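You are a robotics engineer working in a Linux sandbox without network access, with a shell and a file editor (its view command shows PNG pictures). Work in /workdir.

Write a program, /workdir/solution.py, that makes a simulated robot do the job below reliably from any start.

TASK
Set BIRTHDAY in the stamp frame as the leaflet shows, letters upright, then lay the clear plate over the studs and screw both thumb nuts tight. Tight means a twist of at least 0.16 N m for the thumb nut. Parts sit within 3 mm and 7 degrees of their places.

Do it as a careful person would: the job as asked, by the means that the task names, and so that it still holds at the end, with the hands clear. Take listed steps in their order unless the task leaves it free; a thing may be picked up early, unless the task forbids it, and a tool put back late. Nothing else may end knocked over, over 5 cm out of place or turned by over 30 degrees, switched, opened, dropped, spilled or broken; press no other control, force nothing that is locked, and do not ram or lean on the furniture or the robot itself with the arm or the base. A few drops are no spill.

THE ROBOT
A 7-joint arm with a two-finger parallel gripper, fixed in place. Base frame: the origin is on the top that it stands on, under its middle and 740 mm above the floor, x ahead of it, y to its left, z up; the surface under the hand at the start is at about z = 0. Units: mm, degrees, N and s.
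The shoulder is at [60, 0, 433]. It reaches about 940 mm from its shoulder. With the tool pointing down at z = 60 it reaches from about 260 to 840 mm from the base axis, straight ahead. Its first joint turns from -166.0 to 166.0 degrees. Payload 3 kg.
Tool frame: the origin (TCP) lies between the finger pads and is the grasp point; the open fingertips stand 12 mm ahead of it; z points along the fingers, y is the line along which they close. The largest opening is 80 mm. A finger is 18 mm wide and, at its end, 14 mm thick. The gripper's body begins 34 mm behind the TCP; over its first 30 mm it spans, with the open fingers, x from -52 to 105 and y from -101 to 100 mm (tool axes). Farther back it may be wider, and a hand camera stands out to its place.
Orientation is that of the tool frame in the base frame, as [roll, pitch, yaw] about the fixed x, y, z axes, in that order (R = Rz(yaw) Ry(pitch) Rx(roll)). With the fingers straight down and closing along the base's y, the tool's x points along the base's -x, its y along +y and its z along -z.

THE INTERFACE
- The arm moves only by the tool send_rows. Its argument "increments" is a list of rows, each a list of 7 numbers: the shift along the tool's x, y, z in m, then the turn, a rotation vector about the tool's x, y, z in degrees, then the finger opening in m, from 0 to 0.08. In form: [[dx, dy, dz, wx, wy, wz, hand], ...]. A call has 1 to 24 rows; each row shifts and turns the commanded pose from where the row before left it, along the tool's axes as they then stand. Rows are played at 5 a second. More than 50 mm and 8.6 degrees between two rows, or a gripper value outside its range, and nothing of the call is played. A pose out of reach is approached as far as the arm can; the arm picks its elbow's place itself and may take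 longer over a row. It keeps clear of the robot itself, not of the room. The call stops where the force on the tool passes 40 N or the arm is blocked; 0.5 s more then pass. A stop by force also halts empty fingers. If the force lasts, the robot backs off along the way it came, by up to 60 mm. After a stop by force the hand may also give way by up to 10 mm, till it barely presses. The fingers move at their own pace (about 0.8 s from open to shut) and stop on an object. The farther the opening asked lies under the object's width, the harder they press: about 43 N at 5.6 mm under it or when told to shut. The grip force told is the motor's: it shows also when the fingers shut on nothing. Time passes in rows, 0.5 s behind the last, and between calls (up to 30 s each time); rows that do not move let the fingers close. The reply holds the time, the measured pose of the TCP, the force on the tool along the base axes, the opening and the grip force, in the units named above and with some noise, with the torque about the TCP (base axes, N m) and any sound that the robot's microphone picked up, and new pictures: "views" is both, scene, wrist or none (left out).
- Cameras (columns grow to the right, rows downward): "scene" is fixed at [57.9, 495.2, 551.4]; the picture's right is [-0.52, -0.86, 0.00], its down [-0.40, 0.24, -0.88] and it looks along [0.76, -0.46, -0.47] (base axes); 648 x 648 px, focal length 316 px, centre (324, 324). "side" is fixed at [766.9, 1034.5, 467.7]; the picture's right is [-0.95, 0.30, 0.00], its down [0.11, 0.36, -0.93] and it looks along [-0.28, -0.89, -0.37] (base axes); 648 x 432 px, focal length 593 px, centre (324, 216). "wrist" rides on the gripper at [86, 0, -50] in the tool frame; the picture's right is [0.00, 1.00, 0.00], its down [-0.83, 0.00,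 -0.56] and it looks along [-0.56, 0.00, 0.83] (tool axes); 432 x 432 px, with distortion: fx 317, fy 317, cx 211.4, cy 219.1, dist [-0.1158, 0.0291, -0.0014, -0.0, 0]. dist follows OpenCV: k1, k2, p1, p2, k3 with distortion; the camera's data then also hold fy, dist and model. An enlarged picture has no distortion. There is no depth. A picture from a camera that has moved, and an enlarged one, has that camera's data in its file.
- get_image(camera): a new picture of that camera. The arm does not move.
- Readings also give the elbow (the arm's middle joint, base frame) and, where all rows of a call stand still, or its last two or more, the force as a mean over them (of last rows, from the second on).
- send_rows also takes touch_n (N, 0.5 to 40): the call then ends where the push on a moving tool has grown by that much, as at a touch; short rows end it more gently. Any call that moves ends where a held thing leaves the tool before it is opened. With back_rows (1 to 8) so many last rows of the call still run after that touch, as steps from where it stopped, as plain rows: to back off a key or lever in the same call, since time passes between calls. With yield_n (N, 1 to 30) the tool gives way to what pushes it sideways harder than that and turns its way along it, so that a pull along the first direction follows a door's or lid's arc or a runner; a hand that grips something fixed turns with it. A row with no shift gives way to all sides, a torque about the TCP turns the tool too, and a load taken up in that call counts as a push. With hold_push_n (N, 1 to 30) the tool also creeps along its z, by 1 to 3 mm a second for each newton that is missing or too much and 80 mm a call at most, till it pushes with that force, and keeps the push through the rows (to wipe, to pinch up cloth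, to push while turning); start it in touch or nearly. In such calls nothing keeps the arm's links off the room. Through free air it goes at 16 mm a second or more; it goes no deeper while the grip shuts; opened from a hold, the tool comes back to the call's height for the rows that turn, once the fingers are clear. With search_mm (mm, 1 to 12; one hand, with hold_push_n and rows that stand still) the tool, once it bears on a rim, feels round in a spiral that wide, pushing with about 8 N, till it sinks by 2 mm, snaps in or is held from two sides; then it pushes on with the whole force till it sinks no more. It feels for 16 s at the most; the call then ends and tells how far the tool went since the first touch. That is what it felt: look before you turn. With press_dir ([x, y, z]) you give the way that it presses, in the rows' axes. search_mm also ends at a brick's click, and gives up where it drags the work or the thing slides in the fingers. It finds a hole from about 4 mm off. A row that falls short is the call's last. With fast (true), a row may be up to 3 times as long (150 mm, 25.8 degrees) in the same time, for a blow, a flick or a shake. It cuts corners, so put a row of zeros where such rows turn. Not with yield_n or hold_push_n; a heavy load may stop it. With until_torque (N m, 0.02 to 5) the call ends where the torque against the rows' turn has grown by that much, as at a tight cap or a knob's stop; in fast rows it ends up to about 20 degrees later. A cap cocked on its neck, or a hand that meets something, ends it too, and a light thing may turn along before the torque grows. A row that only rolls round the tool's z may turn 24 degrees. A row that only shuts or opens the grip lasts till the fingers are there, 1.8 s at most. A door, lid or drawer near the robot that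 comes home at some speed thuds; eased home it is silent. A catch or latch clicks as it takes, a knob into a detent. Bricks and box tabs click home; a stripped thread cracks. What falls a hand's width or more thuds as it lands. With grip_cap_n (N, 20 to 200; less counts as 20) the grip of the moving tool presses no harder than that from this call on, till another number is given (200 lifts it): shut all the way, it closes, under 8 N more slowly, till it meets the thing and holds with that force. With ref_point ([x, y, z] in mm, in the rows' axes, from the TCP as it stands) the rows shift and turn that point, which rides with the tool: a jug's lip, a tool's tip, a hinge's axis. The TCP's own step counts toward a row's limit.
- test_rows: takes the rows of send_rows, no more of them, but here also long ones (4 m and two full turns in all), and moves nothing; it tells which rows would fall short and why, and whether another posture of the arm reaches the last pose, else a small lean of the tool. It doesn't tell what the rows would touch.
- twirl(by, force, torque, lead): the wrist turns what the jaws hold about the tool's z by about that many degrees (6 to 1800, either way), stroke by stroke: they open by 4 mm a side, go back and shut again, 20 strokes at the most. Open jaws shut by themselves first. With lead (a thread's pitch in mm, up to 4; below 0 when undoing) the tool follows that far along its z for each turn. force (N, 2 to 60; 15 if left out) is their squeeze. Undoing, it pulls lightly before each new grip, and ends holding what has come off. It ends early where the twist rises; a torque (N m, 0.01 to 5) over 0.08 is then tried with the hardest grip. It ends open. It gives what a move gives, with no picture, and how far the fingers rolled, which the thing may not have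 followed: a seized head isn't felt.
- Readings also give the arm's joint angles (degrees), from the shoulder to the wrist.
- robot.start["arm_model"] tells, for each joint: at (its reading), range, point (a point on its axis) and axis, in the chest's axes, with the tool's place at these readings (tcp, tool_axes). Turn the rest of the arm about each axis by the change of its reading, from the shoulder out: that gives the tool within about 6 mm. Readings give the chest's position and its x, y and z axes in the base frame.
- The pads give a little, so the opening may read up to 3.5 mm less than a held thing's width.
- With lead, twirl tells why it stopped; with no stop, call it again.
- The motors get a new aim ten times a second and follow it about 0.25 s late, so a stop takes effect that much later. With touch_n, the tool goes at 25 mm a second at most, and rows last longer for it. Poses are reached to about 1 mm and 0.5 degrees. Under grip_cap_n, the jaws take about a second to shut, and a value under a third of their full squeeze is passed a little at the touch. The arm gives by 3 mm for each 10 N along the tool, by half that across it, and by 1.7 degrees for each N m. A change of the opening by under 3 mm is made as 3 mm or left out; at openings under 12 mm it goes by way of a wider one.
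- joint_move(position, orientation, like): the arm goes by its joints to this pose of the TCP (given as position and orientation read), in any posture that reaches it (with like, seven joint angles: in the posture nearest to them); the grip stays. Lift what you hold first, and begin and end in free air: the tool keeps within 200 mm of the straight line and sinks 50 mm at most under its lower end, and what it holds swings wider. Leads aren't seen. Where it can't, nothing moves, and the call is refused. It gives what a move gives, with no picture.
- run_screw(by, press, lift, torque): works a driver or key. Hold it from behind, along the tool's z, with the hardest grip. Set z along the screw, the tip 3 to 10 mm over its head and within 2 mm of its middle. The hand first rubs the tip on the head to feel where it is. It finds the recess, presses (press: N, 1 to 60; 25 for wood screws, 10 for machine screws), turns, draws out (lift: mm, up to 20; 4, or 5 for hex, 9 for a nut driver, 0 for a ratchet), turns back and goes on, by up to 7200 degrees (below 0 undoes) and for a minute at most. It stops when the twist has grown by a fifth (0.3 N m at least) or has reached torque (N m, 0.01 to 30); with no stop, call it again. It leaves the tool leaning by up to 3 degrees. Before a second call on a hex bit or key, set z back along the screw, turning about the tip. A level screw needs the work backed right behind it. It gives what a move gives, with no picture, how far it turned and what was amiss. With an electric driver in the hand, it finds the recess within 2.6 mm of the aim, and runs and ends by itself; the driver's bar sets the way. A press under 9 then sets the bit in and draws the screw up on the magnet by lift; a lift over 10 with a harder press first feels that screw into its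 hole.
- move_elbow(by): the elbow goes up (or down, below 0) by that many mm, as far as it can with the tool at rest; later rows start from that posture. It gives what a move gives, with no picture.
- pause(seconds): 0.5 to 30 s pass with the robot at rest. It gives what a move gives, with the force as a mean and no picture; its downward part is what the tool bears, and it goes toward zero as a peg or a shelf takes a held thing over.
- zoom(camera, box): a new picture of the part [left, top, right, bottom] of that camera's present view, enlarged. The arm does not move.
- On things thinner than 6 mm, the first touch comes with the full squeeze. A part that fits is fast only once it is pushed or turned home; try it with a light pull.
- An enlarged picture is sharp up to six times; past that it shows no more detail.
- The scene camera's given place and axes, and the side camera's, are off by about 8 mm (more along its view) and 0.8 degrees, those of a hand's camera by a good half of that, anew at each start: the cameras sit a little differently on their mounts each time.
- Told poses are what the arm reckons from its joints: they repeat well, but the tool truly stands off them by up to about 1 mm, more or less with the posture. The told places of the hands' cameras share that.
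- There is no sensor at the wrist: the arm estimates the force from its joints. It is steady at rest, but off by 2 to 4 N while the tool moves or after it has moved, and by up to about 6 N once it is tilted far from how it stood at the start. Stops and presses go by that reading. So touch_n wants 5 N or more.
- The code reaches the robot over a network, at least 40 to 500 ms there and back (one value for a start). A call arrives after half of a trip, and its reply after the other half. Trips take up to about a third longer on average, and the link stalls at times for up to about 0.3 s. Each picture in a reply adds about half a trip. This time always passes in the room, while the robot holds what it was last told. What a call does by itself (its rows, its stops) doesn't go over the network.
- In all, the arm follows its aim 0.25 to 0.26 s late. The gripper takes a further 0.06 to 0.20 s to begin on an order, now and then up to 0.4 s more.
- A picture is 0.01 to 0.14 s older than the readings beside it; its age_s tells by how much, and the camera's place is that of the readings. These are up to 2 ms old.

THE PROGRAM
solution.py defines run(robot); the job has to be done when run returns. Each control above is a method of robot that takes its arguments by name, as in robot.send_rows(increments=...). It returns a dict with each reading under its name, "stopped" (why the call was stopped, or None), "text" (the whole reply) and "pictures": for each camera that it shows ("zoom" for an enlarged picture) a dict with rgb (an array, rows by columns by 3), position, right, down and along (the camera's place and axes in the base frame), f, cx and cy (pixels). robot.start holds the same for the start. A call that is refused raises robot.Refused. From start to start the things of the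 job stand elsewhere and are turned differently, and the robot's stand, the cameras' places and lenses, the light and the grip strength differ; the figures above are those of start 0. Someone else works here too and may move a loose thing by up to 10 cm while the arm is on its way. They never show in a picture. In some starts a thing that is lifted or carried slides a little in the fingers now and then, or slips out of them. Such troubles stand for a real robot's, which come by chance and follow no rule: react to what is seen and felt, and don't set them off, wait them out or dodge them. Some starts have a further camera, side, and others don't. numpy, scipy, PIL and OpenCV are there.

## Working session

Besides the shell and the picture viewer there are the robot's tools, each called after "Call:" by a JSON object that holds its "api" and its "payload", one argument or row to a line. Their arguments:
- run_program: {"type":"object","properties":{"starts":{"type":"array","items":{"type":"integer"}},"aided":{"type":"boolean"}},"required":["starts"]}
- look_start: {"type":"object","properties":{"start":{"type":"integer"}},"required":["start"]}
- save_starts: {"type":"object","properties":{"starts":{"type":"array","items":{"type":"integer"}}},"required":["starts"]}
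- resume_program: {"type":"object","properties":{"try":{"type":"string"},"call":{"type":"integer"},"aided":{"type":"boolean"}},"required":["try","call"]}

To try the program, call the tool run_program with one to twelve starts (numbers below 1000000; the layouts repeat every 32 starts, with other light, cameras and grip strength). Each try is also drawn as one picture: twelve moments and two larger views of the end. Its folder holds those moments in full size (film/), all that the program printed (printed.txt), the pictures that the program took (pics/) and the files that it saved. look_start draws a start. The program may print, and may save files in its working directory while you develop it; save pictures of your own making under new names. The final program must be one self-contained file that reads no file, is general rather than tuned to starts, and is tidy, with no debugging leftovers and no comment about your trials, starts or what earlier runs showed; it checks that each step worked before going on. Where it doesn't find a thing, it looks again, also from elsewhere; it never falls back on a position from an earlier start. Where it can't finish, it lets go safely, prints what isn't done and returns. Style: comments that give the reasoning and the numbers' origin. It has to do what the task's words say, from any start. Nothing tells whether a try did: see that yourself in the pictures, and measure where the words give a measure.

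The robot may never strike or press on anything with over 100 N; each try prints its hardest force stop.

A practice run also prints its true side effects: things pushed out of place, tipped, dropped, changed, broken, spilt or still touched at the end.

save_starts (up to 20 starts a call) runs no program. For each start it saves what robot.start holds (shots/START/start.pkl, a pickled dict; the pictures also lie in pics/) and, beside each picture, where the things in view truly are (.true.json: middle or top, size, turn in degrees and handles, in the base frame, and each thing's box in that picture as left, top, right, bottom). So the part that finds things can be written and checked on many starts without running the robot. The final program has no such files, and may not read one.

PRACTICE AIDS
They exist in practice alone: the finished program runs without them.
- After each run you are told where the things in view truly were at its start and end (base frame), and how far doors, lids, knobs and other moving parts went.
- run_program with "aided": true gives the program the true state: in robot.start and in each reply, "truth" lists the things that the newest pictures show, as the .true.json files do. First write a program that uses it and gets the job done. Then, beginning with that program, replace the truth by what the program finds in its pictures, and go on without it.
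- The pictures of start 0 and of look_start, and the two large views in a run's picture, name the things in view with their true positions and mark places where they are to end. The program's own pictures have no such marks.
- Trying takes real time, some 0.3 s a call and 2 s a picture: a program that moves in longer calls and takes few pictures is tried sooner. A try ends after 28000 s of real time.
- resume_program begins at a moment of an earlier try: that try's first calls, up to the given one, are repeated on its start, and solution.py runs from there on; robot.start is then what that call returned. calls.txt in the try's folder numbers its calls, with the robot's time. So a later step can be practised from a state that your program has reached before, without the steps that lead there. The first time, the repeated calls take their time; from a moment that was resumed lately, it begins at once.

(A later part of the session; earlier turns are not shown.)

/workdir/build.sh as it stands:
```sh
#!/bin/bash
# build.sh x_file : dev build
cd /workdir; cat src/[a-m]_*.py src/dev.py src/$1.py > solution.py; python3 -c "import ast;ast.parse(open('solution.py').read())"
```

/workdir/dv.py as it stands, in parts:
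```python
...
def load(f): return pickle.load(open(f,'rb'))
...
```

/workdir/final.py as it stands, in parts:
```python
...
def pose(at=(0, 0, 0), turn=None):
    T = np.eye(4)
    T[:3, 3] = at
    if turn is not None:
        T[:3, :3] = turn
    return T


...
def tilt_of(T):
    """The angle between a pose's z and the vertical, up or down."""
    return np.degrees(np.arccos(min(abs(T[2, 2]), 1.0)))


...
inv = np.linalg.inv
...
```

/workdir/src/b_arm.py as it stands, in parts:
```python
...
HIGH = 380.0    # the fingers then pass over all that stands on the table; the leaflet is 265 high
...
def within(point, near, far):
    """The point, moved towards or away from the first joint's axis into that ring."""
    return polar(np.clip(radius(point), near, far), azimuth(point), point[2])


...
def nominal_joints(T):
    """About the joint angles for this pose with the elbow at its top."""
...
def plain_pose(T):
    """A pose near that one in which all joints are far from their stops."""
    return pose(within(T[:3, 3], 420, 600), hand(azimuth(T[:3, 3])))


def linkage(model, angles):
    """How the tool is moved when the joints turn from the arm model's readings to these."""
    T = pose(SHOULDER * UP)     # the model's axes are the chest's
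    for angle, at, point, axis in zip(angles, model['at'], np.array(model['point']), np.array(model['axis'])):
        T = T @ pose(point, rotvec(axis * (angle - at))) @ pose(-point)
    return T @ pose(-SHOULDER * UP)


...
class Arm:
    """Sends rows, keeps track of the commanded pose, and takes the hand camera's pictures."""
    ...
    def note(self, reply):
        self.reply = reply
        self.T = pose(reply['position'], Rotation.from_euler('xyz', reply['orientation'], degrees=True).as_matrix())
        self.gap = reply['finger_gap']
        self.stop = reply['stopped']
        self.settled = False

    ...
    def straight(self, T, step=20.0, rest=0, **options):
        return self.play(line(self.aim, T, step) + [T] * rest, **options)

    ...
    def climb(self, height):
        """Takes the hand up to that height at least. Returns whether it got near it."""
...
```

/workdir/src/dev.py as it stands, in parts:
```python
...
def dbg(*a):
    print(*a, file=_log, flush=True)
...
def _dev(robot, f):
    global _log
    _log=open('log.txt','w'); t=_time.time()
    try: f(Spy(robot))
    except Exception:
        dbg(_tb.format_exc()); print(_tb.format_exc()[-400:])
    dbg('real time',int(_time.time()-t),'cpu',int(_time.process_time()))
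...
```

Call:
{"api": "run_program", "payload": {
  "starts": [73,1033,1108,1044,1068,1007],
  "aided": true
}}

```text
start 73: the program ran to its end; ended at 662 s after 1191 calls; force stops 0; side effects: none; picture: runs/047_start73/film.png
truly, at the start (base frame, mm): teal letter peg middle [135.0, 438.0, 17.0], turned -59.0 degrees; red letter peg middle [58.0, 619.0, 17.0], turned 126.0 degrees; pink letter peg middle [364.0, 728.0, 17.0], turned 103.0 degrees; green letter peg middle [257.0, 425.0, 17.0], turned 127.0 degrees; purple letter peg middle [222.0, 779.0, 17.0], turned -67.0 degrees; yellow letter peg middle [-18.0, 734.0, 17.0], turned 31.0 degrees; orange letter peg middle [264.0, 566.0, 17.0], turned 145.0 degrees; blue letter peg middle [31.0, 734.0, 17.0], turned 162.0 degrees; clear clamp plate middle [330.0, 558.0, 21.0], turned -90.0 degrees; thumb nut middle [51.0, 493.0, 7.0], turned 146.0 degrees; thumb nut middle [278.0, 255.0, 7.0], turned -74.0 degrees; stamp frame middle [205.0, 373.0, 34.0], turned -90.0 degrees
truly, at the end (base frame, mm): teal letter peg middle [135.0, 438.0, 17.0], turned -59.0 degrees; red letter peg middle [58.0, 619.0, 17.0], turned 126.0 degrees; pink letter peg middle [364.0, 728.0, 17.0], turned 103.0 degrees; green letter peg middle [257.0, 425.0, 17.0], turned 127.0 degrees; purple letter peg middle [222.0, 779.0, 17.0], turned -67.0 degrees; yellow letter peg middle [-18.0, 734.0, 17.0], turned 31.0 degrees; orange letter peg middle [264.0, 566.0, 17.0], turned 145.0 degrees; blue letter peg middle [31.0, 734.0, 17.0], turned 162.0 degrees; clear clamp plate middle [330.0, 558.0, 21.0], turned -90.0 degrees; thumb nut middle [51.0, 493.0, 7.0], turned 146.0 degrees; thumb nut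 middle [278.0, 255.0, 7.0], turned -74.0 degrees; stamp frame middle [205.0, 373.0, 34.0], turned -90.0 degrees
t):
  File "solution.py", line 2854, in _dev
    try: f(Spy(robot))
         ~^^^^^^^^^^^^
  File "solution.py", line 2882, in _go
    arm=Arm(robot); b=Bench(arm,find_frame(arm)); v=b.overlook()
                                ~~~~~~~~~~^^^^^
  File "solution.py", line 1670, in find_frame
    raise Trouble('the stamp frame is not to be seen')
<run_path>.Trouble: the stamp frame is not to be seen

start 1033: the program ran to its end; ended at 82 s after 47 calls; force stops 0; side effects: none; picture: runs/047_start1033/film.png
truly, at the start (base frame, mm): teal letter peg middle [135.0, 438.0, 17.0], turned -59.0 degrees; red letter peg middle [58.0, 619.0, 17.0], turned 126.0 degrees; pink letter peg middle [364.0, 728.0, 17.0], turned 103.0 degrees; green letter peg middle [257.0, 425.0, 17.0], turned 127.0 degrees; purple letter peg middle [222.0, 779.0, 17.0], turned -67.0 degrees; yellow letter peg middle [-18.0, 734.0, 17.0], turned 31.0 degrees; orange letter peg middle [264.0, 566.0, 17.0], turned 145.0 degrees; blue letter peg middle [31.0, 734.0, 17.0], turned 162.0 degrees; clear clamp plate middle [330.0, 558.0, 21.0], turned -90.0 degrees; thumb nut middle [51.0, 493.0, 7.0], turned 146.0 degrees; thumb nut middle [278.0, 255.0, 7.0], turned -74.0 degrees; stamp frame middle [205.0, 373.0, 34.0], turned -90.0 degrees; brown letter peg middle [157.0, 693.0, 23.0], turned -90.0 degrees; letter rack middle [190.0, 653.0, 9.0], turned -90.0 degrees; grey letter peg middle [223.0, 653.0, 23.0], turned -90.0 degrees
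truly, at the end (base frame, mm): teal letter peg middle [135.0, 438.0, 17.0], turned -59.0 degrees; red letter peg middle [58.0, 619.0, 17.0], turned 126.0 degrees; pink letter peg middle [364.0, 728.0, 17.0], turned 103.0 degrees; green letter peg middle [257.0, 425.0, 17.0], turned 127.0 degrees; purple letter peg middle [222.0, 779.0, 17.0], turned -67.0 degrees; yellow letter peg middle [-18.0, 734.0, 17.0], turned 31.0 degrees; orange letter peg middle [264.0, 566.0, 17.0], turned 145.0 degrees; blue letter peg middle [31.0, 734.0, 17.0], turned 162.0 degrees; clear clamp plate middle [330.0, 558.0, 21.0], turned -90.0 degrees; thumb nut middle [51.0, 493.0, 7.0], turned 146.0 degrees; thumb nut middle [278.0, 255.0, 7.0], turned -74.0 degrees; stamp frame middle [205.0, 373.0, 34.0], turned -90.0 degrees; green brush head middle [335.0, 67.0, 34.0], turned 90.0 degrees; birthday stamp leaflet middle [527.0, 485.0, 133.0], turned -90.0 degrees; clamp board middle [330.0, 503.0, 9.0], turned -90.0 degrees; red brush head middle [335.0, 20.0, 34.0], turned 90.0 degrees
6 views; frame [205.  372.8  28.5] -90.0 q [51.4, -14.1, -1.3, 149.7, -0.4, 59.4, 0.3]

start 1108: the program ran to its end; ended at 75 s after 47 calls; force stops 0; side effects: none; picture: runs/047_start1108/film.png
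truly, at the start (base frame, mm): teal letter peg middle [239.0, 738.0, 17.0], turned -55.0 degrees; red letter peg middle [303.0, 450.0, 17.0], turned -117.0 degrees; pink letter peg middle [135.0, 698.0, 17.0], turned -83.0 degrees; green letter peg middle [68.0, 565.0, 17.0], turned -25.0 degrees; purple letter peg middle [150.0, 657.0, 17.0], turned 175.0 degrees; yellow letter peg middle [325.0, 728.0, 17.0], turned 130.0 degrees; orange letter peg middle [34.0, 460.0, 17.0], turned 129.0 degrees; blue letter peg middle [106.0, 306.0, 17.0], turned -100.0 degrees; clear clamp plate middle [380.0, 508.0, 21.0], turned -90.0 degrees; thumb nut middle [191.0, 352.0, 7.0], turned -119.0 degrees; thumb nut middle [442.0, 533.0, 7.0], turned 175.0 degrees
truly, at the end (base frame, mm): teal letter peg middle [239.0, 738.0, 17.0], turned -55.0 degrees; red letter peg middle [303.0, 450.0, 17.0], turned -117.0 degrees; pink letter peg middle [135.0, 698.0, 17.0], turned -83.0 degrees; green letter peg middle [68.0, 565.0, 17.0], turned -25.0 degrees; purple letter peg middle [150.0, 657.0, 17.0], turned 175.0 degrees; yellow letter peg middle [325.0, 728.0, 17.0], turned 130.0 degrees; orange letter peg middle [34.0, 460.0, 17.0], turned 129.0 degrees; blue letter peg middle [106.0, 306.0, 17.0], turned -100.0 degrees; clear clamp plate middle [380.0, 508.0, 21.0], turned -90.0 degrees; thumb nut middle [191.0, 352.0, 7.0], turned -119.0 degrees; thumb nut middle [442.0, 533.0, 7.0], turned 175.0 degrees; stamp frame middle [255.0, 323.0, 34.0], turned -90.0 degrees; green brush head middle [385.0, 17.0, 34.0], turned 90.0 degrees; birthday stamp leaflet middle [576.0, 416.0, 133.0], turned -89.0 degrees; clamp board middle [380.0, 453.0, 9.0], turned -90.0 degrees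; red brush head middle [385.0, -30.0, 34.0], turned 90.0 degrees
6 views; frame [254.7 322.9  28.5] -89.9 q [31.7, -14.0, 7.9, 149.5, 2.1, 59.5, -1.7]

start 1044: the program ran to its end; ended at 71 s after 44 calls; force stops 0; side effects: none; picture: runs/047_start1044/film.png
truly, at the start (base frame, mm): teal letter peg middle [239.0, 738.0, 17.0], turned -55.0 degrees; red letter peg middle [303.0, 450.0, 17.0], turned -117.0 degrees; pink letter peg middle [135.0, 698.0, 17.0], turned -83.0 degrees; green letter peg middle [68.0, 565.0, 17.0], turned -25.0 degrees; purple letter peg middle [150.0, 657.0, 17.0], turned 175.0 degrees; yellow letter peg middle [325.0, 728.0, 17.0], turned 130.0 degrees; orange letter peg middle [34.0, 460.0, 17.0], turned 129.0 degrees; blue letter peg middle [106.0, 306.0, 17.0], turned -100.0 degrees; clear clamp plate middle [380.0, 508.0, 21.0], turned -90.0 degrees; thumb nut middle [191.0, 352.0, 7.0], turned -119.0 degrees; thumb nut middle [442.0, 533.0, 7.0], turned 175.0 degrees
truly, at the end (base frame, mm): teal letter peg middle [239.0, 738.0, 17.0], turned -55.0 degrees; red letter peg middle [303.0, 450.0, 17.0], turned -117.0 degrees; pink letter peg middle [135.0, 698.0, 17.0], turned -83.0 degrees; green letter peg middle [68.0, 565.0, 17.0], turned -25.0 degrees; purple letter peg middle [150.0, 657.0, 17.0], turned 175.0 degrees; yellow letter peg middle [325.0, 728.0, 17.0], turned 130.0 degrees; orange letter peg middle [34.0, 460.0, 17.0], turned 129.0 degrees; blue letter peg middle [106.0, 306.0, 17.0], turned -100.0 degrees; clear clamp plate middle [380.0, 508.0, 21.0], turned -90.0 degrees; thumb nut middle [191.0, 352.0, 7.0], turned -119.0 degrees; thumb nut middle [442.0, 533.0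, 7.0], turned 175.0 degrees; stamp frame middle [255.0, 323.0, 34.0], turned -90.0 degrees; green brush head middle [385.0, 17.0, 34.0], turned 90.0 degrees; birthday stamp leaflet middle [576.0, 416.0, 133.0], turned -89.0 degrees; clamp board middle [380.0, 453.0, 9.0], turned -90.0 degrees; red brush head middle [385.0, -30.0, 34.0], turned 90.0 degrees
6 views; frame [254.9 322.9  28.5] -89.8 q [43.9, -13.9, -4.5, 149.7, -1.0, 59.3, 0.8]

start 1068: the program ran to its end; ended at 84 s after 46 calls; force stops 0; side effects: none; picture: runs/047_start1068/film.png
truly, at the start (base frame, mm): teal letter peg middle [382.0, -387.0, 17.0], turned -108.0 degrees; red letter peg middle [427.0, -354.0, 17.0], turned -161.0 degrees; pink letter peg middle [257.0, -241.0, 17.0], turned -109.0 degrees; green letter peg middle [60.0, -664.0, 17.0], turned 113.0 degrees; purple letter peg middle [216.0, -306.0, 17.0], turned -145.0 degrees; yellow letter peg middle [262.0, -341.0, 17.0], turned 129.0 degrees; orange letter peg middle [107.0, -190.0, 17.0], turned 24.0 degrees; blue letter peg middle [71.0, -435.0, 17.0], turned 80.0 degrees; clear clamp plate middle [61.0, -540.0, 21.0], turned 135.0 degrees; thumb nut middle [-44.0, -399.0, 16.0], turned -4.0 degrees; thumb nut middle [19.0, -407.0, 7.0], turned -146.0 degrees; grey letter peg middle [198.0, -513.0, 23.0], turned 135.0 degrees; clamp board middle [22.0, -501.0, 9.0], turned 135.0 degrees; birthday stamp leaflet middle [-162.0, -536.0, 133.0], turned 134.0 degrees; letter rack middle [221.0, -490.0, 9.0], turned 135.0 degrees; brown letter peg middle [273.0, -495.0, 23.0], turned 135.0 degrees
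truly, at the end (base frame, mm): teal letter peg middle [382.0, -387.0, 17.0], turned -108.0 degrees; red letter peg middle [427.0, -354.0, 17.0], turned -161.0 degrees; pink letter peg middle [257.0, -241.0, 17.0], turned -109.0 degrees; green letter peg middle [60.0, -664.0, 17.0], turned 113.0 degrees; purple letter peg middle [216.0, -306.0, 17.0], turned -145.0 degrees; yellow letter peg middle [262.0, -341.0, 17.0], turned 129.0 degrees; orange letter peg middle [107.0, -190.0, 17.0], turned 24.0 degrees; blue letter peg middle [71.0, -435.0, 17.0], turned 80.0 degrees; clear clamp plate middle [61.0, -540.0, 21.0], turned 135.0 degrees; thumb nut middle [-44.0, -399.0, 16.0], turned -4.0 degrees; thumb nut middle [19.0, -407.0, 7.0], turned -146.0 degrees; stamp frame middle [12.0, -302.0, 34.0], turned 135.0 degrees; birthday stamp leaflet middle [-162.0, -536.0, 133.0], turned 134.0 degrees; green brush head middle [-295.0, -178.0, 34.0], turned -45.0 degrees; clamp board middle [22.0, -501.0, 9.0], turned 135.0 degrees; red brush head middle [-329.0, -145.0, 34.0], turned -45.0 degrees
6 views; frame [  12.4 -302.5   28.5] 135.0 q [-106.9, -17.8, -12.3, 153.1, -3.9, 59.6, 3.2]

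start 1007: the program ran to its end; ended at 70 s after 43 calls; force stops 0; side effects: none; picture: runs/047_start1007/film.png
truly, at the start (base frame, mm): teal letter peg middle [381.0, 399.0, 17.0], turned 118.0 degrees; red letter peg middle [164.0, 469.0, 17.0], turned 137.0 degrees; pink letter peg middle [282.0, 269.0, 17.0], turned -178.0 degrees; green letter peg middle [480.0, 377.0, 17.0], turned -143.0 degrees; purple letter peg middle [10.0, 445.0, 17.0], turned 158.0 degrees; yellow letter peg middle [477.0, 545.0, 17.0], turned -174.0 degrees; orange letter peg middle [397.0, 485.0, 17.0], turned -13.0 degrees; blue letter peg middle [328.0, 304.0, 17.0], turned 121.0 degrees; clear clamp plate middle [134.0, 570.0, 21.0], turned 39.0 degrees; thumb nut middle [395.0, 328.0, 7.0], turned 72.0 degrees; thumb nut middle [373.0, 750.0, 7.0], turned -44.0 degrees; grey letter peg middle [194.0, 439.0, 23.0], turned 45.0 degrees; brown letter peg middle [212.0, 364.0, 23.0], turned 45.0 degrees; letter rack middle [217.0, 415.0, 9.0], turned 45.0 degrees; clamp board middle [177.0, 605.0, 9.0], turned 39.0 degrees
truly, at the end (base frame, mm): teal letter peg middle [381.0, 399.0, 17.0], turned 118.0 degrees; red letter peg middle [164.0, 469.0, 17.0], turned 137.0 degrees; pink letter peg middle [282.0, 269.0, 17.0], turned -178.0 degrees; green letter peg middle [480.0, 377.0, 17.0], turned -143.0 degrees; purple letter peg middle [10.0, 445.0, 17.0], turned 158.0 degrees; yellow letter peg middle [477.0, 545.0, 17.0], turned -174.0 degrees; orange letter peg middle [397.0, 485.0, 17.0], turned -13.0 degrees; blue letter peg middle [328.0, 304.0, 17.0], turned 121.0 degrees; clear clamp plate middle [134.0, 570.0, 21.0], turned 39.0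 degrees; thumb nut middle [395.0, 328.0, 7.0], turned 72.0 degrees; thumb nut middle [373.0, 750.0, 7.0], turned -44.0 degrees; stamp frame middle [405.0, 624.0, 34.0], turned 45.0 degrees; birthday stamp leaflet middle [121.0, 793.0, 133.0], turned 46.0 degrees; clamp board middle [177.0, 605.0, 9.0], turned 39.0 degrees; grey letter peg middle [194.0, 439.0, 23.0], turned 45.0 degrees; letter rack middle [217.0, 415.0, 9.0], turned 45.0 degrees
6 views; frame [403.3 624.3  28.5] 45.0 q [62.3, 45.7, 6.5, 64.5, -4.5, 85.0, 1.9]
```

```bash
cd /workdir && for d in runs/046_start*; do echo == $d; grep -E "UNTWIST|HOIST|REFUSED|FRAME|out of reach|joint|move_" $d/log.txt | sed -E "s/\{'position.*\]\} //" | cut -c1-250; done
```

```text
== runs/046_start*
grep: runs/046_start*/log.txt: No such file or directory
```

```bash
cd /workdir && head -30 runs/047_start73/log.txt | cut -c1-300;  for d in runs/047_start1*; do echo == $d; grep -E "UNTWIST|HOIST|REFUSED|FRAME|out of reach|joint|move_" $d/log.txt | sed -E "s/\{'position.*\]\} //" | cut -c1-250; done; python -c "
import json;print(open('runs/047_start73/pics/000_wrist.json').read()[:600])"; grep -c REFUSED runs/047_start73/log.txt; tail -3 runs/047_start73/log.txt
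```

```text
   . 1 zoom
sighting wrist [210.  376.   28.5] [209.97 375.    28.5 ]
   . 2 send_ 3  t9.3 p[-84.0, 325.5, 380.1] o[179.8, 0.0, -179.9] F[0.4, -1.4, -2.3] Mz-0.06 g80.2/0.1 q[52, -56, 57, 153, 47, 72, 75]  
   . 3 send_ 1  t10.2 p[-83.9, 325.5, 379.8] o[179.9, 0.0, -179.9] F[0.5, -1.3, -1.4] Mz-0.05 g80.2/0.1 q[52, -56, 57, 153, 47, 72, 75]  
REFUSED [-109.92  384.09  380.1 ]
REFUSED [-109.82  384.14  380.  ]
REFUSED [-109.92  384.09  380.1 ]
   . 4 send_ 11  t12.7 p[-22.9, 331.0, 379.8] o[179.8, 0.1, -165.3] F[-0.2, -1.2, -1.0] Mz-0.09 g80.2/0.0 q[30, -80, 62, 153, 61, 93, 39]  ["out of reach, approached as far as the arm can: row 3 (row 3: the arm would meet the robot's body; short by 9.0 mm and 2.0 degrees)"]
UNTWIST [30.2, -80.9, 62.2, 153.1, 61.2, 93.7, 39.1]
   . 5 send_ 1  t13.7 p[-23.2, 331.0, 379.8] o[179.8, 0.2, -165.5] F[0.1, -1.2, -1.0] Mz-0.08 g80.2/0.0 q[30, -81, 62, 153, 61, 93, 39]  
REFUSED [200.17 350.5  380.  ]
REFUSED [-42.39 407.33 380.  ]
REFUSED [215.95 389.97 380.  ]
   . 6 send_ 9  t15.0 p[-23.2, 331.0, 379.8] o[179.8, 0.2, -165.5] F[-0.1, -1.3, -0.8] Mz-0.08 g80.2/0.1 q[30, -81, 62, 153, 61, 93, 39]  ["out of reach, approached as far as the arm can: row 1 (row 1: the arm would meet the robot's body; short by 21.0 mm and 5.0 degrees)"]
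   . 7 send_ 10  t15.8 p[-23.2, 331.0, 379.8] o[179.8, 0.2, -165.5] F[0.0, -1.3, -0.9] Mz-0.08 g80.2/0.1 q[30, -81, 62, 153, 61, 93, 39]  ["out of reach, approached as far as the arm can: row 1 (row 1: the arm would meet the robot's body; short by 24.0 mm and 5.0 degrees)"]
UNTWIST [30.2, -81.0, 62.2, 153.1, 61.2, 93.7, 39.3]
   . 8 send_ 1  t16.6 p[-23.4, 331.0, 379.7] o[179.8, 0.2, -165.4] F[-0.4, -1.6, -1.6] Mz-0.05 g80.2/0.2 q[29, -82, 62, 152, 62, 95, 38]  
REFUSED [200.17 350.5  380.  ]
REFUSED [-42.62 407.27 380.  ]
REFUSED [215.95 389.97 380.  ]
   . 9 send_ 10  t17.9 p[-23.3, 330.9, 379.7] o[179.8, 0.2, -165.4] F[-0.4, -1.6, -1.5] Mz-0.05 g80.2/0.0 q[29, -82, 62, 152, 61, 95, 38]  ["out of reach, approached as far as the arm can: row 1 (row 1: the arm would meet the robot's body; short by 24.0 mm and 5.0 degrees)"]
   . 10 pause 0 {'seconds': 0.5} t19.1 p[-23.3, 330.9, 379.8] o[179.8, 0.2, -165.4] F[-0.4, -1.7, -1.4] Mz-0.06 g80.2/0.0 q[29, -82, 62, 152, 61, 95, 38]  
   . 11 zoom
   . 12 send_ 11  t21.0 p[-23.3, 330.9, 379.7] o[179.8, 0.2, -165.4] F[-0.4, -1.7, -1.5] Mz-0.06 g80.2/0.1 q[29, -82, 62, 152, 61, 95, 38]  ["out of reach, approached as far as the arm can: row 1 (row 1: the arm would meet the robot's body; short by 26.0 mm and 5.0 degrees)"]
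UNTWIST [29.4, -82.5, 62.4, 152.9, 61.9, 95.1, 38.7]
   . 13 send_ 1  t21.8 p[-23.3, 330.9, 379.7] o[179.8, 0.2, -165.4] F[-0.3, -1.7, -1.5] Mz-0.05 g80.2/0.0 q[29, -82, 62, 152, 61, 95, 38]  
REFUSED [190.89 329.   380.  ]
REFUSED [-42.53 407.29 380.  ]
REFUSED [215.25 390.25 380.  ]
   . 14 send_ 11  t23.1 p[-23.3, 330.9, 379.7] o[179.8, 0.2, -165.4] F[-0.4, -1.6, -1.4] Mz-0.06 g80.2/0.0 q[29, -82, 62, 152, 61, 95, 38]  ["out of reach, approached as far as the arm can: row 1 (row 1: the arm would meet the robot's body; short by 27.0 mm and 5.0 degrees)"]
== runs/047_start1007
FRAME [403.26 624.31  28.5 ] 45.01455904056973 mount [0.86 1.96 9.31] [-0.18 -0.32 -0.2 ] miss 0.08563081531494506 6
== runs/047_start1033
   . 4 joint 0 t14.4 p[-27.9, 465.6, 380.6] o[179.9, 0.1, -79.4] F[-0.8, 1.0, 1.3] Mz0.17 g80.0/0.1 q[95, -9, 4, 137, 1, 52, 0]  
   . 22 move_ 0 {'by': 80} t46.6 p[193.7, 355.2, 167.2] o[-180.0, 0.0, 58.9] F[0.4, 1.1, 1.9] Mz0.11 g80.0/0.0 q[38, 10, 25, 158, -20, 13, -154]  ['out of reach, approached as far as the arm can: row 1']
FRAME [204.98 372.81  28.5 ] 89.96717873140422 mount [-0.59  0.82  4.07] [ 0.2  -0.19 -0.22] miss 0.05288174868464461 6
   . 30 move_ 0 {'by': 80} t61.0 p[65.6, 272.8, 319.9] o[-179.7, -15.1, -91.0] F[-0.5, -0.4, 0.2] Mz-0.04 g80.0/0.1 q[78, -32, 11, 164, 6, 62, -5]  ['out of reach, approached as far as the arm can: row 1']
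== runs/047_start1044
FRAME [254.94 322.89  28.51] 90.20026055677432 mount [ 3.06  0.64 -6.34] [-0.43 -0.86 -0.22] miss 0.060272049018226644 6
   . 27 move_ 0 {'by': 80} t52.1 p[118.8, 257.9, 319.2] o[179.9, -15.0, -102.7] F[1.2, 0.4, 0.7] Mz-0.04 g80.0/0.0 q[67, -33, 10, 166, 6, 62, -5]  ['out of reach, approached as far as the arm can: row 1']
== runs/047_start1068
   . 20 move_ 0 {'by': 80} t46.3 p[9.7, -304.4, 167.2] o[178.3, 9.8, -109.9] F[-0.7, -0.8, -2.2] Mz0.04 g79.9/0.0 q[-140, 3, 39, 165, -6, 22, -165]  ['out of reach, approached as far as the arm can: row 1']
FRAME [  12.42 -302.55   28.5 ] 135.01699200017327 mount [ 1.76  0.44 10.01] [-0.12  0.75  0.21] miss 0.051411704688644366 6
   . 28 move_ 0 {'by': 80} t61.2 p[50.4, -265.3, 319.6] o[-180.0, -14.9, 88.0] F[0.5, 1.2, -2.0] Mz0.11 g79.9/0.1 q[-112, -35, 22, 165, 13, 63, -11]  ['out of reach, approached as far as the arm can: row 1']
   . 35 move_ 0 {'by': 80} t70.5 p[354.8, -441.5, 319.3] o[-179.8, -15.0, 123.7] F[1.0, 1.4, -1.8] Mz0.07 g79.9/0.1 q[-75, 13, 19, 116, -4, 65, 3]  ['out of reach, approached as far as the arm can: row 1']
== runs/047_start1108
   . 4 joint 0 t13.3 p[-89.3, 446.3, 380.5] o[179.9, 0.2, -71.6] F[-0.2, 0.9, 1.8] Mz0.07 g80.0/0.1 q[104, -9, 4, 137, 1, 51, 0]  
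   . 22 move_ 0 {'by': 80} t43.4 p[242.5, 314.5, 167.4] o[179.9, -0.2, 49.6] F[0.2, 2.4, -2.1] Mz-0.04 g80.0/0.1 q[9, 11, 41, 160, -34, 13, -145]  ['out of reach, approached as far as the arm can: row 1']
FRAME [254.73 322.89  28.48] 90.05345441303159 mount [-2.85  0.39 -7.48] [-0.01 -0.24  0.46] miss 0.12385356177050807 6
   . 30 move_ 0 {'by': 80} t56.9 p[118.7, 258.8, 320.2] o[-179.9, -14.9, -102.5] F[-0.5, 2.2, 0.7] Mz-0.01 g80.0/0.1 q[59, -35, 19, 165, 11, 63, -9]  
{"position": [-170.4, 325.7, 344.3], "right": [-0.0019, 1.0, 0.0012], "down": [0.8269, 0.0008, 0.5625], "along": [0.5625, 0.0021, -0.8269], "f": 317.0, "cx": 211.4, "cy": 219.1, "fy": 317.0, "dist": [-0.1158, 0.0291, -0.0014, -0.0, 0], "model": "radial", "age_s": 0.026}
555
<run_path>.Trouble: the stamp frame is not to be seen

real time 1799 cpu 79
```

View /workdir/runs/047_start73/film.png

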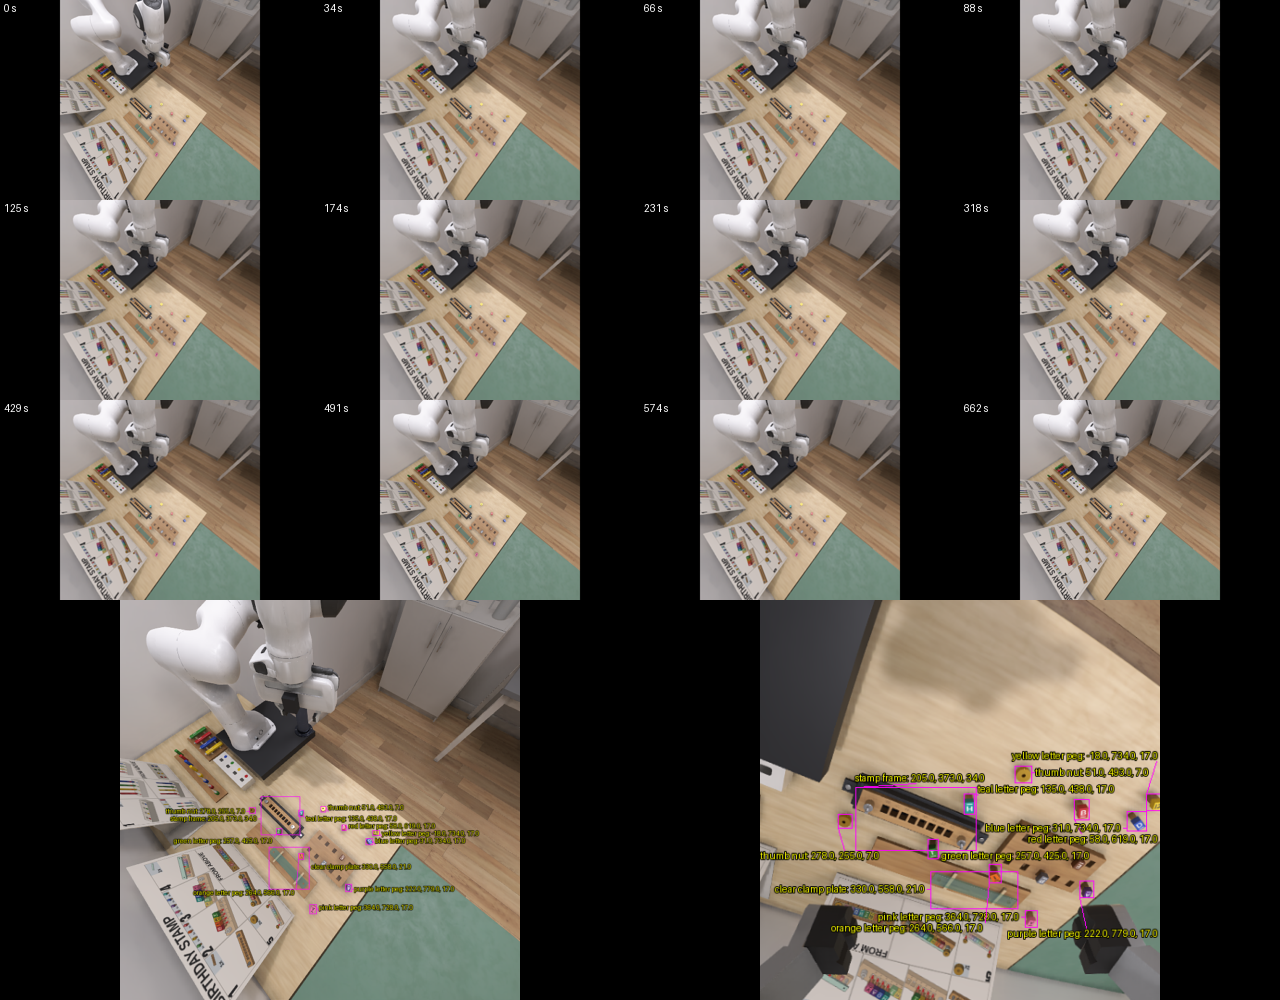

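```bash
cd /workdir && cat > src/x_p2.py <<'EOF'

def _go(robot):
    model=robot.start['arm_model']; arm=Arm(robot); dbg(robot.start['text'])
    arm.climb(HIGH)
    def jm(T,q):
        t=_time.time()
        try: arm.note(robot.joint_move(position=T[:3,3].tolist(),orientation=Rotation.from_matrix(T[:3,:3]).as_euler('xyz',degrees=True).tolist(),like=[float(v) for v in q])); arm.aim=arm.T; return True
        except robot.Refused as e: dbg('REFUSED',e,T[:3,3],np.round(q),int(_time.time()-t))
    now=np.array(arm.reply['joint angles']); own=inv(linkage(model,now))@arm.T
    P=plain_pose(arm.T); goal=np.array(nominal_joints(P))
    for t in np.linspace(0,1,6): T=linkage(model,now+(goal-now)*t)@own; dbg(t,T[:3,3],tilt_of(T))
    dbg('elbow',arm.reply['elbow'])
    for k in range(2):
        arm.note(robot.move_elbow(by=80)); dbg('elbow',arm.reply['elbow'])
    now=np.array(arm.reply['joint angles'])
    for t in (0.2,0.4,0.7,1):
        q=now+(goal-now)*t; jm(linkage(model,q)@own,q)
def run(robot): _dev(robot,_go)
EOF
./build.sh x_p2
```

```text
(no output)
```

Call:
{"api": "run_program", "payload": {
  "starts": [73],
  "aided": true
}}

```text
start 73: the program ran to its end; ended at 4 s after 7 calls; force stops 0; side effects: none; picture: runs/048_start73/film.png
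truly, at the start (base frame, mm): teal letter peg middle [135.0, 438.0, 17.0], turned -59.0 degrees; red letter peg middle [58.0, 619.0, 17.0], turned 126.0 degrees; pink letter peg middle [364.0, 728.0, 17.0], turned 103.0 degrees; green letter peg middle [257.0, 425.0, 17.0], turned 127.0 degrees; purple letter peg middle [222.0, 779.0, 17.0], turned -67.0 degrees; yellow letter peg middle [-18.0, 734.0, 17.0], turned 31.0 degrees; orange letter peg middle [264.0, 566.0, 17.0], turned 145.0 degrees; blue letter peg middle [31.0, 734.0, 17.0], turned 162.0 degrees; clear clamp plate middle [330.0, 558.0, 21.0], turned -90.0 degrees; thumb nut middle [51.0, 493.0, 7.0], turned 146.0 degrees; thumb nut middle [278.0, 255.0, 7.0], turned -74.0 degrees; stamp frame middle [205.0, 373.0, 34.0], turned -90.0 degrees
truly, at the end (base frame, mm): teal letter peg middle [135.0, 438.0, 17.0], turned -59.0 degrees; red letter peg middle [58.0, 619.0, 17.0], turned 126.0 degrees; pink letter peg middle [364.0, 728.0, 17.0], turned 103.0 degrees; green letter peg middle [257.0, 425.0, 17.0], turned 127.0 degrees; purple letter peg middle [222.0, 779.0, 17.0], turned -67.0 degrees; yellow letter peg middle [-18.0, 734.0, 17.0], turned 31.0 degrees; orange letter peg middle [264.0, 566.0, 17.0], turned 145.0 degrees; blue letter peg middle [31.0, 734.0, 17.0], turned 162.0 degrees; clear clamp plate middle [330.0, 558.0, 21.0], turned -90.0 degrees; thumb nut middle [51.0, 493.0, 7.0], turned 146.0 degrees; thumb nut middle [278.0, 255.0, 7.0], turned -74.0 degrees
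```

```bash
cd /workdir && sed -E "s/\{'position.*\]\} //" $(ls -d runs/*_start73 | tail -1)/log.txt | cut -c1-300
```

```text
clock: 0.0
position: [-83.9, 325.4, 294.8]
orientation: [179.9, 0.0, -179.9]
wrist_force: [0.0, 0.0, 0.0]
moment: [0.0, 0.0, 0.0]
finger_gap: 80.2
finger_force: 0.1
joint angles: [48.6, -50.4, 71.4, 158.0, 57.4, 60.0, 72.7]
elbow: [-148.0, -117.9, 655.0]
chest position: [-0.0, 0.0, 432.9]
chest axes: [[1.0, 0.0004, 0.0], [-0.0004, 1.0, 0.0], [0.0, 0.0, 1.0]]
   . 1 send_ 3  t1.2 p[-83.7, 325.1, 380.0] o[179.8, 0.0, -179.9] F[-0.6, 0.4, -0.9] Mz-0.08 g80.2/0.1 q[52, -56, 57, 153, 47, 72, 75]  
0.0 [-83.7 325.1 380. ] 0.1999999999979899
0.2 [-98.64 325.69 415.81] 3.174437491341433
0.4 [-103.88  333.16  433.93] 4.892742221934503
0.6000000000000001 [-105.32  347.56  432.76] 5.026410091701591
0.8 [-106.86  365.93  413.46] 3.4001305361180405
1.0 [-109.5   384.52  379.91] 0.04226804812682152
elbow [-139.0, -147.9, 645.0]
   . 2 move_ 0 {'by': 80} t2.2 p[-83.6, 325.2, 379.6] o[179.9, 0.0, -179.9] F[-0.7, 0.3, -0.8] Mz-0.08 g80.2/0.1 q[52, -56, 57, 153, 47, 72, 75]  ['out of reach, approached as far as the arm can: row 1']
elbow [-140.0, -147.0, 645.9]
   . 3 move_ 0 {'by': 80} t3.1 p[-83.6, 325.2, 379.6] o[179.9, 0.0, -179.9] F[-0.6, 0.0, -0.7] Mz-0.07 g80.2/0.3 q[52, -56, 57, 153, 47, 72, 75]  ['out of reach, approached as far as the arm can: row 1']
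elbow [-140.0, -147.0, 645.9]
REFUSED it found no way there; nothing moved [-98.46 325.36 415.35] [ 65. -49.  46. 152.  38.  69.  61.] 0
REFUSED it found no way there; nothing moved [-103.72  332.96  433.51] [ 77. -41.  34. 151.  28.  65.  46.] 0
REFUSED it found no way there; nothing moved [-105.86  356.4   424.95] [ 96. -30.  17. 148.  14.  58.  23.] 0
REFUSED it found no way there; nothing moved [-109.5   384.52  379.91] [114. -18.   0. 146.   0.  52.   0.] 0
real time 2 cpu 0
```

```bash
cd /workdir && export PYTHONPATH=/workdir:/tmp:$PYTHONPATH && python - <<'EOF'
import cv2,json,numpy as np
a=cv2.imread('runs/048_start73/pics/000_scene.png'); b=cv2.imread('runs/048_start73/pics/000_side.png')
b=np.vstack([b,np.zeros((a.shape[0]-b.shape[0],b.shape[1],3),np.uint8)]); cv2.imwrite('pics/s73.png',np.hstack([a,b]))
for c in('scene','side'): print(json.load(open('runs/048_start73/pics/000_%s.json'%c)))
EOF
```

```text
{'position': [217.3, 647.5, 706.4], 'right': [-0.6827, 0.7307, 0.0], 'down': [0.6845, 0.6396, -0.3499], 'along': [-0.2556, -0.2389, -0.9368], 'f': 261.3, 'cx': 324.0, 'cy': 324.0, 'age_s': 0.04}
{'position': [-292.9, 1118.2, 451.7], 'right': [-0.7983, -0.6023, 0.0], 'down': [-0.247, 0.3273, -0.9121], 'along': [0.5494, -0.7281, -0.41], 'f': 507.0, 'cx': 324.0, 'cy': 216.0, 'age_s': 0.034}
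```

View /workdir/pics/s73.png

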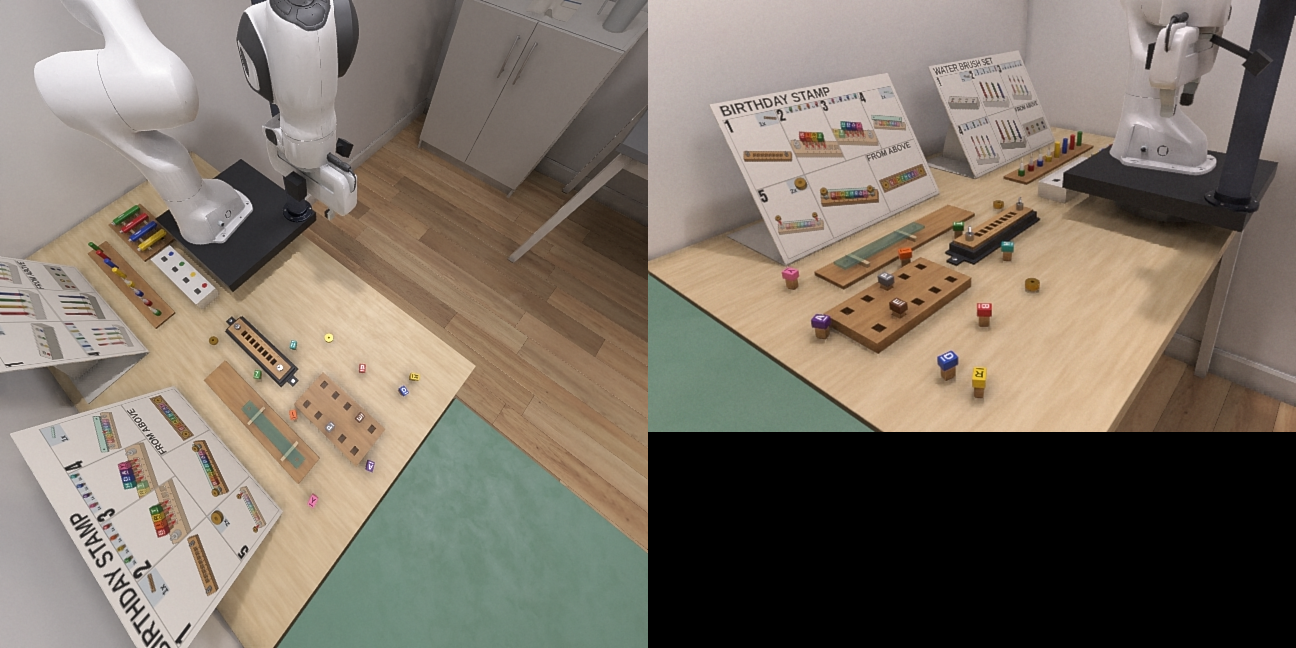

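```bash
cd /workdir && cat > src/x_p2.py <<'EOF'

def _go(robot):
    model=robot.start['arm_model']; arm=Arm(robot)
    arm.climb(HIGH)
    def jm(T,q):
        t=_time.time()
        try: arm.note(robot.joint_move(position=T[:3,3].tolist(),orientation=Rotation.from_matrix(T[:3,:3]).as_euler('xyz',degrees=True).tolist(),like=[float(v) for v in q])); arm.aim=arm.T; return True
        except robot.Refused as e: dbg('REFUSED',e,T[:3,3],np.round(q),int(_time.time()-t))
    for r in (400,450,500,550,600,650):
        arm.straight(pose(within(arm.T[:3,3],r,r),arm.T[:3,:3])); dbg('elbow',arm.reply['elbow'])
        P=plain_pose(arm.T)
        if jm(P,nominal_joints(P)): break
        arm.note(robot.move_elbow(by=80)); dbg('elbow',arm.reply['elbow'])
        if jm(P,nominal_joints(P)): break
def run(robot): _dev(robot,_go)
EOF
./build.sh x_p2
```

```text
(no output)
```

Call:
{"api": "run_program", "payload": {
  "starts": [73],
  "aided": true
}}

```text
start 73: the program ran to its end; ended at 17 s after 25 calls; force stops 0; side effects: none; picture: runs/049_start73/film.png
truly, at the start (base frame, mm): teal letter peg middle [135.0, 438.0, 17.0], turned -59.0 degrees; red letter peg middle [58.0, 619.0, 17.0], turned 126.0 degrees; pink letter peg middle [364.0, 728.0, 17.0], turned 103.0 degrees; green letter peg middle [257.0, 425.0, 17.0], turned 127.0 degrees; purple letter peg middle [222.0, 779.0, 17.0], turned -67.0 degrees; yellow letter peg middle [-18.0, 734.0, 17.0], turned 31.0 degrees; orange letter peg middle [264.0, 566.0, 17.0], turned 145.0 degrees; blue letter peg middle [31.0, 734.0, 17.0], turned 162.0 degrees; clear clamp plate middle [330.0, 558.0, 21.0], turned -90.0 degrees; thumb nut middle [51.0, 493.0, 7.0], turned 146.0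 degrees; thumb nut middle [278.0, 255.0, 7.0], turned -74.0 degrees; stamp frame middle [205.0, 373.0, 34.0], turned -90.0 degrees
truly, at the end (base frame, mm): teal letter peg middle [135.0, 438.0, 17.0], turned -59.0 degrees; red letter peg middle [58.0, 619.0, 17.0], turned 126.0 degrees; pink letter peg middle [364.0, 728.0, 17.0], turned 103.0 degrees; green letter peg middle [257.0, 425.0, 17.0], turned 127.0 degrees; purple letter peg middle [222.0, 779.0, 17.0], turned -67.0 degrees; yellow letter peg middle [-18.0, 734.0, 17.0], turned 31.0 degrees; orange letter peg middle [264.0, 566.0, 17.0], turned 145.0 degrees; blue letter peg middle [31.0, 734.0, 17.0], turned 162.0 degrees; clear clamp plate middle [330.0, 558.0, 21.0], turned -90.0 degrees; thumb nut middle [51.0, 493.0, 7.0], turned 146.0 degrees; thumb nut middle [278.0, 255.0, 7.0], turned -74.0 degrees
```

```bash
cd /workdir && sed -E "s/\{'position.*\]\} //" $(ls -d runs/*_start73 | tail -1)/log.txt | cut -c1-300
```

```text
   . 1 send_ 3  t1.2 p[-83.6, 325.1, 380.7] o[179.8, 0.0, -179.9] F[-1.0, 0.3, -1.0] Mz-0.09 g80.2/0.1 q[52, -56, 57, 153, 47, 72, 75]  
   . 2 send_ 3  t2.5 p[-101.5, 366.3, 381.0] o[-180.0, 0.1, -179.9] F[-1.0, -0.7, -0.8] Mz-0.04 g80.2/0.1 q[43, -52, 64, 145, 48, 72, 75]  
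elbow [-156.2, -105.0, 653.9]
REFUSED it found no way there; nothing moved [-109.44  384.31  381.  ] [114. -18.   0. 146.   0.  52.   0.] 2
   . 3 move_ 0 {'by': 80} t3.5 p[-101.5, 366.2, 380.7] o[179.9, 0.0, -179.9] F[-1.2, -0.8, -0.9] Mz-0.05 g80.2/0.0 q[44, -52, 63, 145, 48, 71, 75]  ['out of reach, approached as far as the arm can: row 1']
elbow [-156.2, -105.0, 653.9]
REFUSED it found no way there; nothing moved [-109.44  384.31  381.  ] [114. -18.   0. 146.   0.  52.   0.] 1
   . 4 send_ 3  t5.4 p[-121.0, 411.8, 380.4] o[-180.0, 0.1, -179.9] F[0.0, -1.1, -0.9] Mz-0.04 g80.2/0.1 q[28, -63, 72, 135, 59, 82, 70]  
elbow [-215.1, -58.0, 599.1]
REFUSED it found no way there; nothing moved [-121.   411.8  380.4] [114. -13.   0. 141.   0.  52.   0.] 2
   . 5 move_ 0 {'by': 80} t6.5 p[-121.0, 411.5, 380.4] o[179.9, 0.0, -179.9] F[-0.2, -1.0, -1.0] Mz-0.03 g80.2/0.1 q[28, -63, 72, 136, 59, 81, 70]  ['out of reach, approached as far as the arm can: row 1']
elbow [-215.2, -59.1, 598.8]
REFUSED it found no way there; nothing moved [-121.   411.8  380.4] [114. -13.   0. 141.   0.  52.   0.] 1
   . 6 send_ 3  t7.9 p[-140.8, 457.7, 379.9] o[-179.9, 0.1, -179.9] F[1.3, 0.5, -0.8] Mz-0.05 g80.2/0.1 q[18, -66, 76, 126, 63, 86, 70]  
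elbow [-232.9, -11.9, 577.2]
REFUSED it found no way there; nothing moved [-140.8  457.7  379.9] [114.  -5.   0. 132.   0.  53.   0.] 2
   . 7 move_ 0 {'by': 80} t9.0 p[-140.6, 457.5, 380.0] o[-180.0, 0.0, -179.9] F[1.2, 0.5, -0.6] Mz-0.05 g80.2/0.0 q[18, -66, 76, 126, 63, 86, 69]  ['out of reach, approached as far as the arm can: row 1']
elbow [-233.0, -13.2, 577.2]
REFUSED it found no way there; nothing moved [-140.8  457.7  379.9] [114.  -5.   0. 132.   0.  53.   0.] 1
   . 8 send_ 3  t10.3 p[-160.1, 504.4, 379.8] o[-179.9, 0.1, -179.9] F[0.9, -2.8, -1.4] Mz-0.13 g80.2/0.1 q[10, -64, 81, 116, 63, 85, 72]  
elbow [-230.2, 29.9, 579.0]
REFUSED it found no way there; nothing moved [-160.1  504.4  379.8] [114.   4.   0. 122.   0.  54.   0.] 1
   . 9 move_ 0 {'by': 80} t11.5 p[-160.3, 504.0, 379.8] o[-180.0, 0.0, -179.9] F[0.7, -2.3, -1.5] Mz-0.23 g80.2/0.0 q[10, -62, 82, 117, 62, 83, 73]  ['out of reach, approached as far as the arm can: row 1']
elbow [-225.0, 29.1, 589.0]
REFUSED it found no way there; nothing moved [-160.1  504.4  379.8] [114.   4.   0. 122.   0.  54.   0.] 1
   . 10 send_ 3  t13.0 p[-179.8, 550.5, 379.1] o[-179.9, 0.1, -179.9] F[0.8, -1.1, -0.2] Mz-0.16 g80.2/0.1 q[1, -63, 86, 106, 63, 85, 75]  
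elbow [-224.1, 73.0, 577.8]
REFUSED it found no way there; nothing moved [-179.62  550.08  379.1 ] [114.  12.   0. 111.   0.  57.   0.] 1
   . 11 move_ 0 {'by': 80} t14.0 p[-180.0, 550.2, 379.2] o[-180.0, 0.0, -179.9] F[0.7, -1.3, -0.6] Mz-0.19 g80.2/0.0 q[2, -63, 86, 106, 63, 85, 75]  ['out of reach, approached as far as the arm can: row 1']
elbow [-224.1, 73.0, 577.8]
REFUSED it found no way there; nothing moved [-179.62  550.08  379.1 ] [114.  12.   0. 111.   0.  57.   0.] 1
   . 12 send_ 3  t16.0 p[-193.1, 580.9, 379.0] o[-180.0, 0.1, -179.9] F[0.4, -0.8, -1.7] Mz-0.15 g80.2/0.0 q[-6, -83, 76, 97, 81, 102, 74]  ["out of reach, approached as far as the arm can: row 3 (row 3: the arm would meet the robot's body; short by 17.0 mm and 0.0 degrees)"]
elbow [-240.2, 116.0, 491.0]
REFUSED it found no way there; nothing moved [-179.66  550.06  379.  ] [114.  12.   0. 111.   0.  57.   0.] 2
   . 13 move_ 0 {'by': 80} t17.1 p[-193.2, 580.7, 379.0] o[-180.0, 0.0, -179.9] F[0.3, -0.9, -1.7] Mz-0.15 g80.2/0.1 q[-6, -83, 76, 97, 81, 102, 74]  ['out of reach, approached as far as the arm can: row 1']
elbow [-240.2, 116.0, 491.0]
REFUSED it found no way there; nothing moved [-179.66  550.06  379.  ] [114.  12.   0. 111.   0.  57.   0.] 1
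real time 37 cpu 0
```

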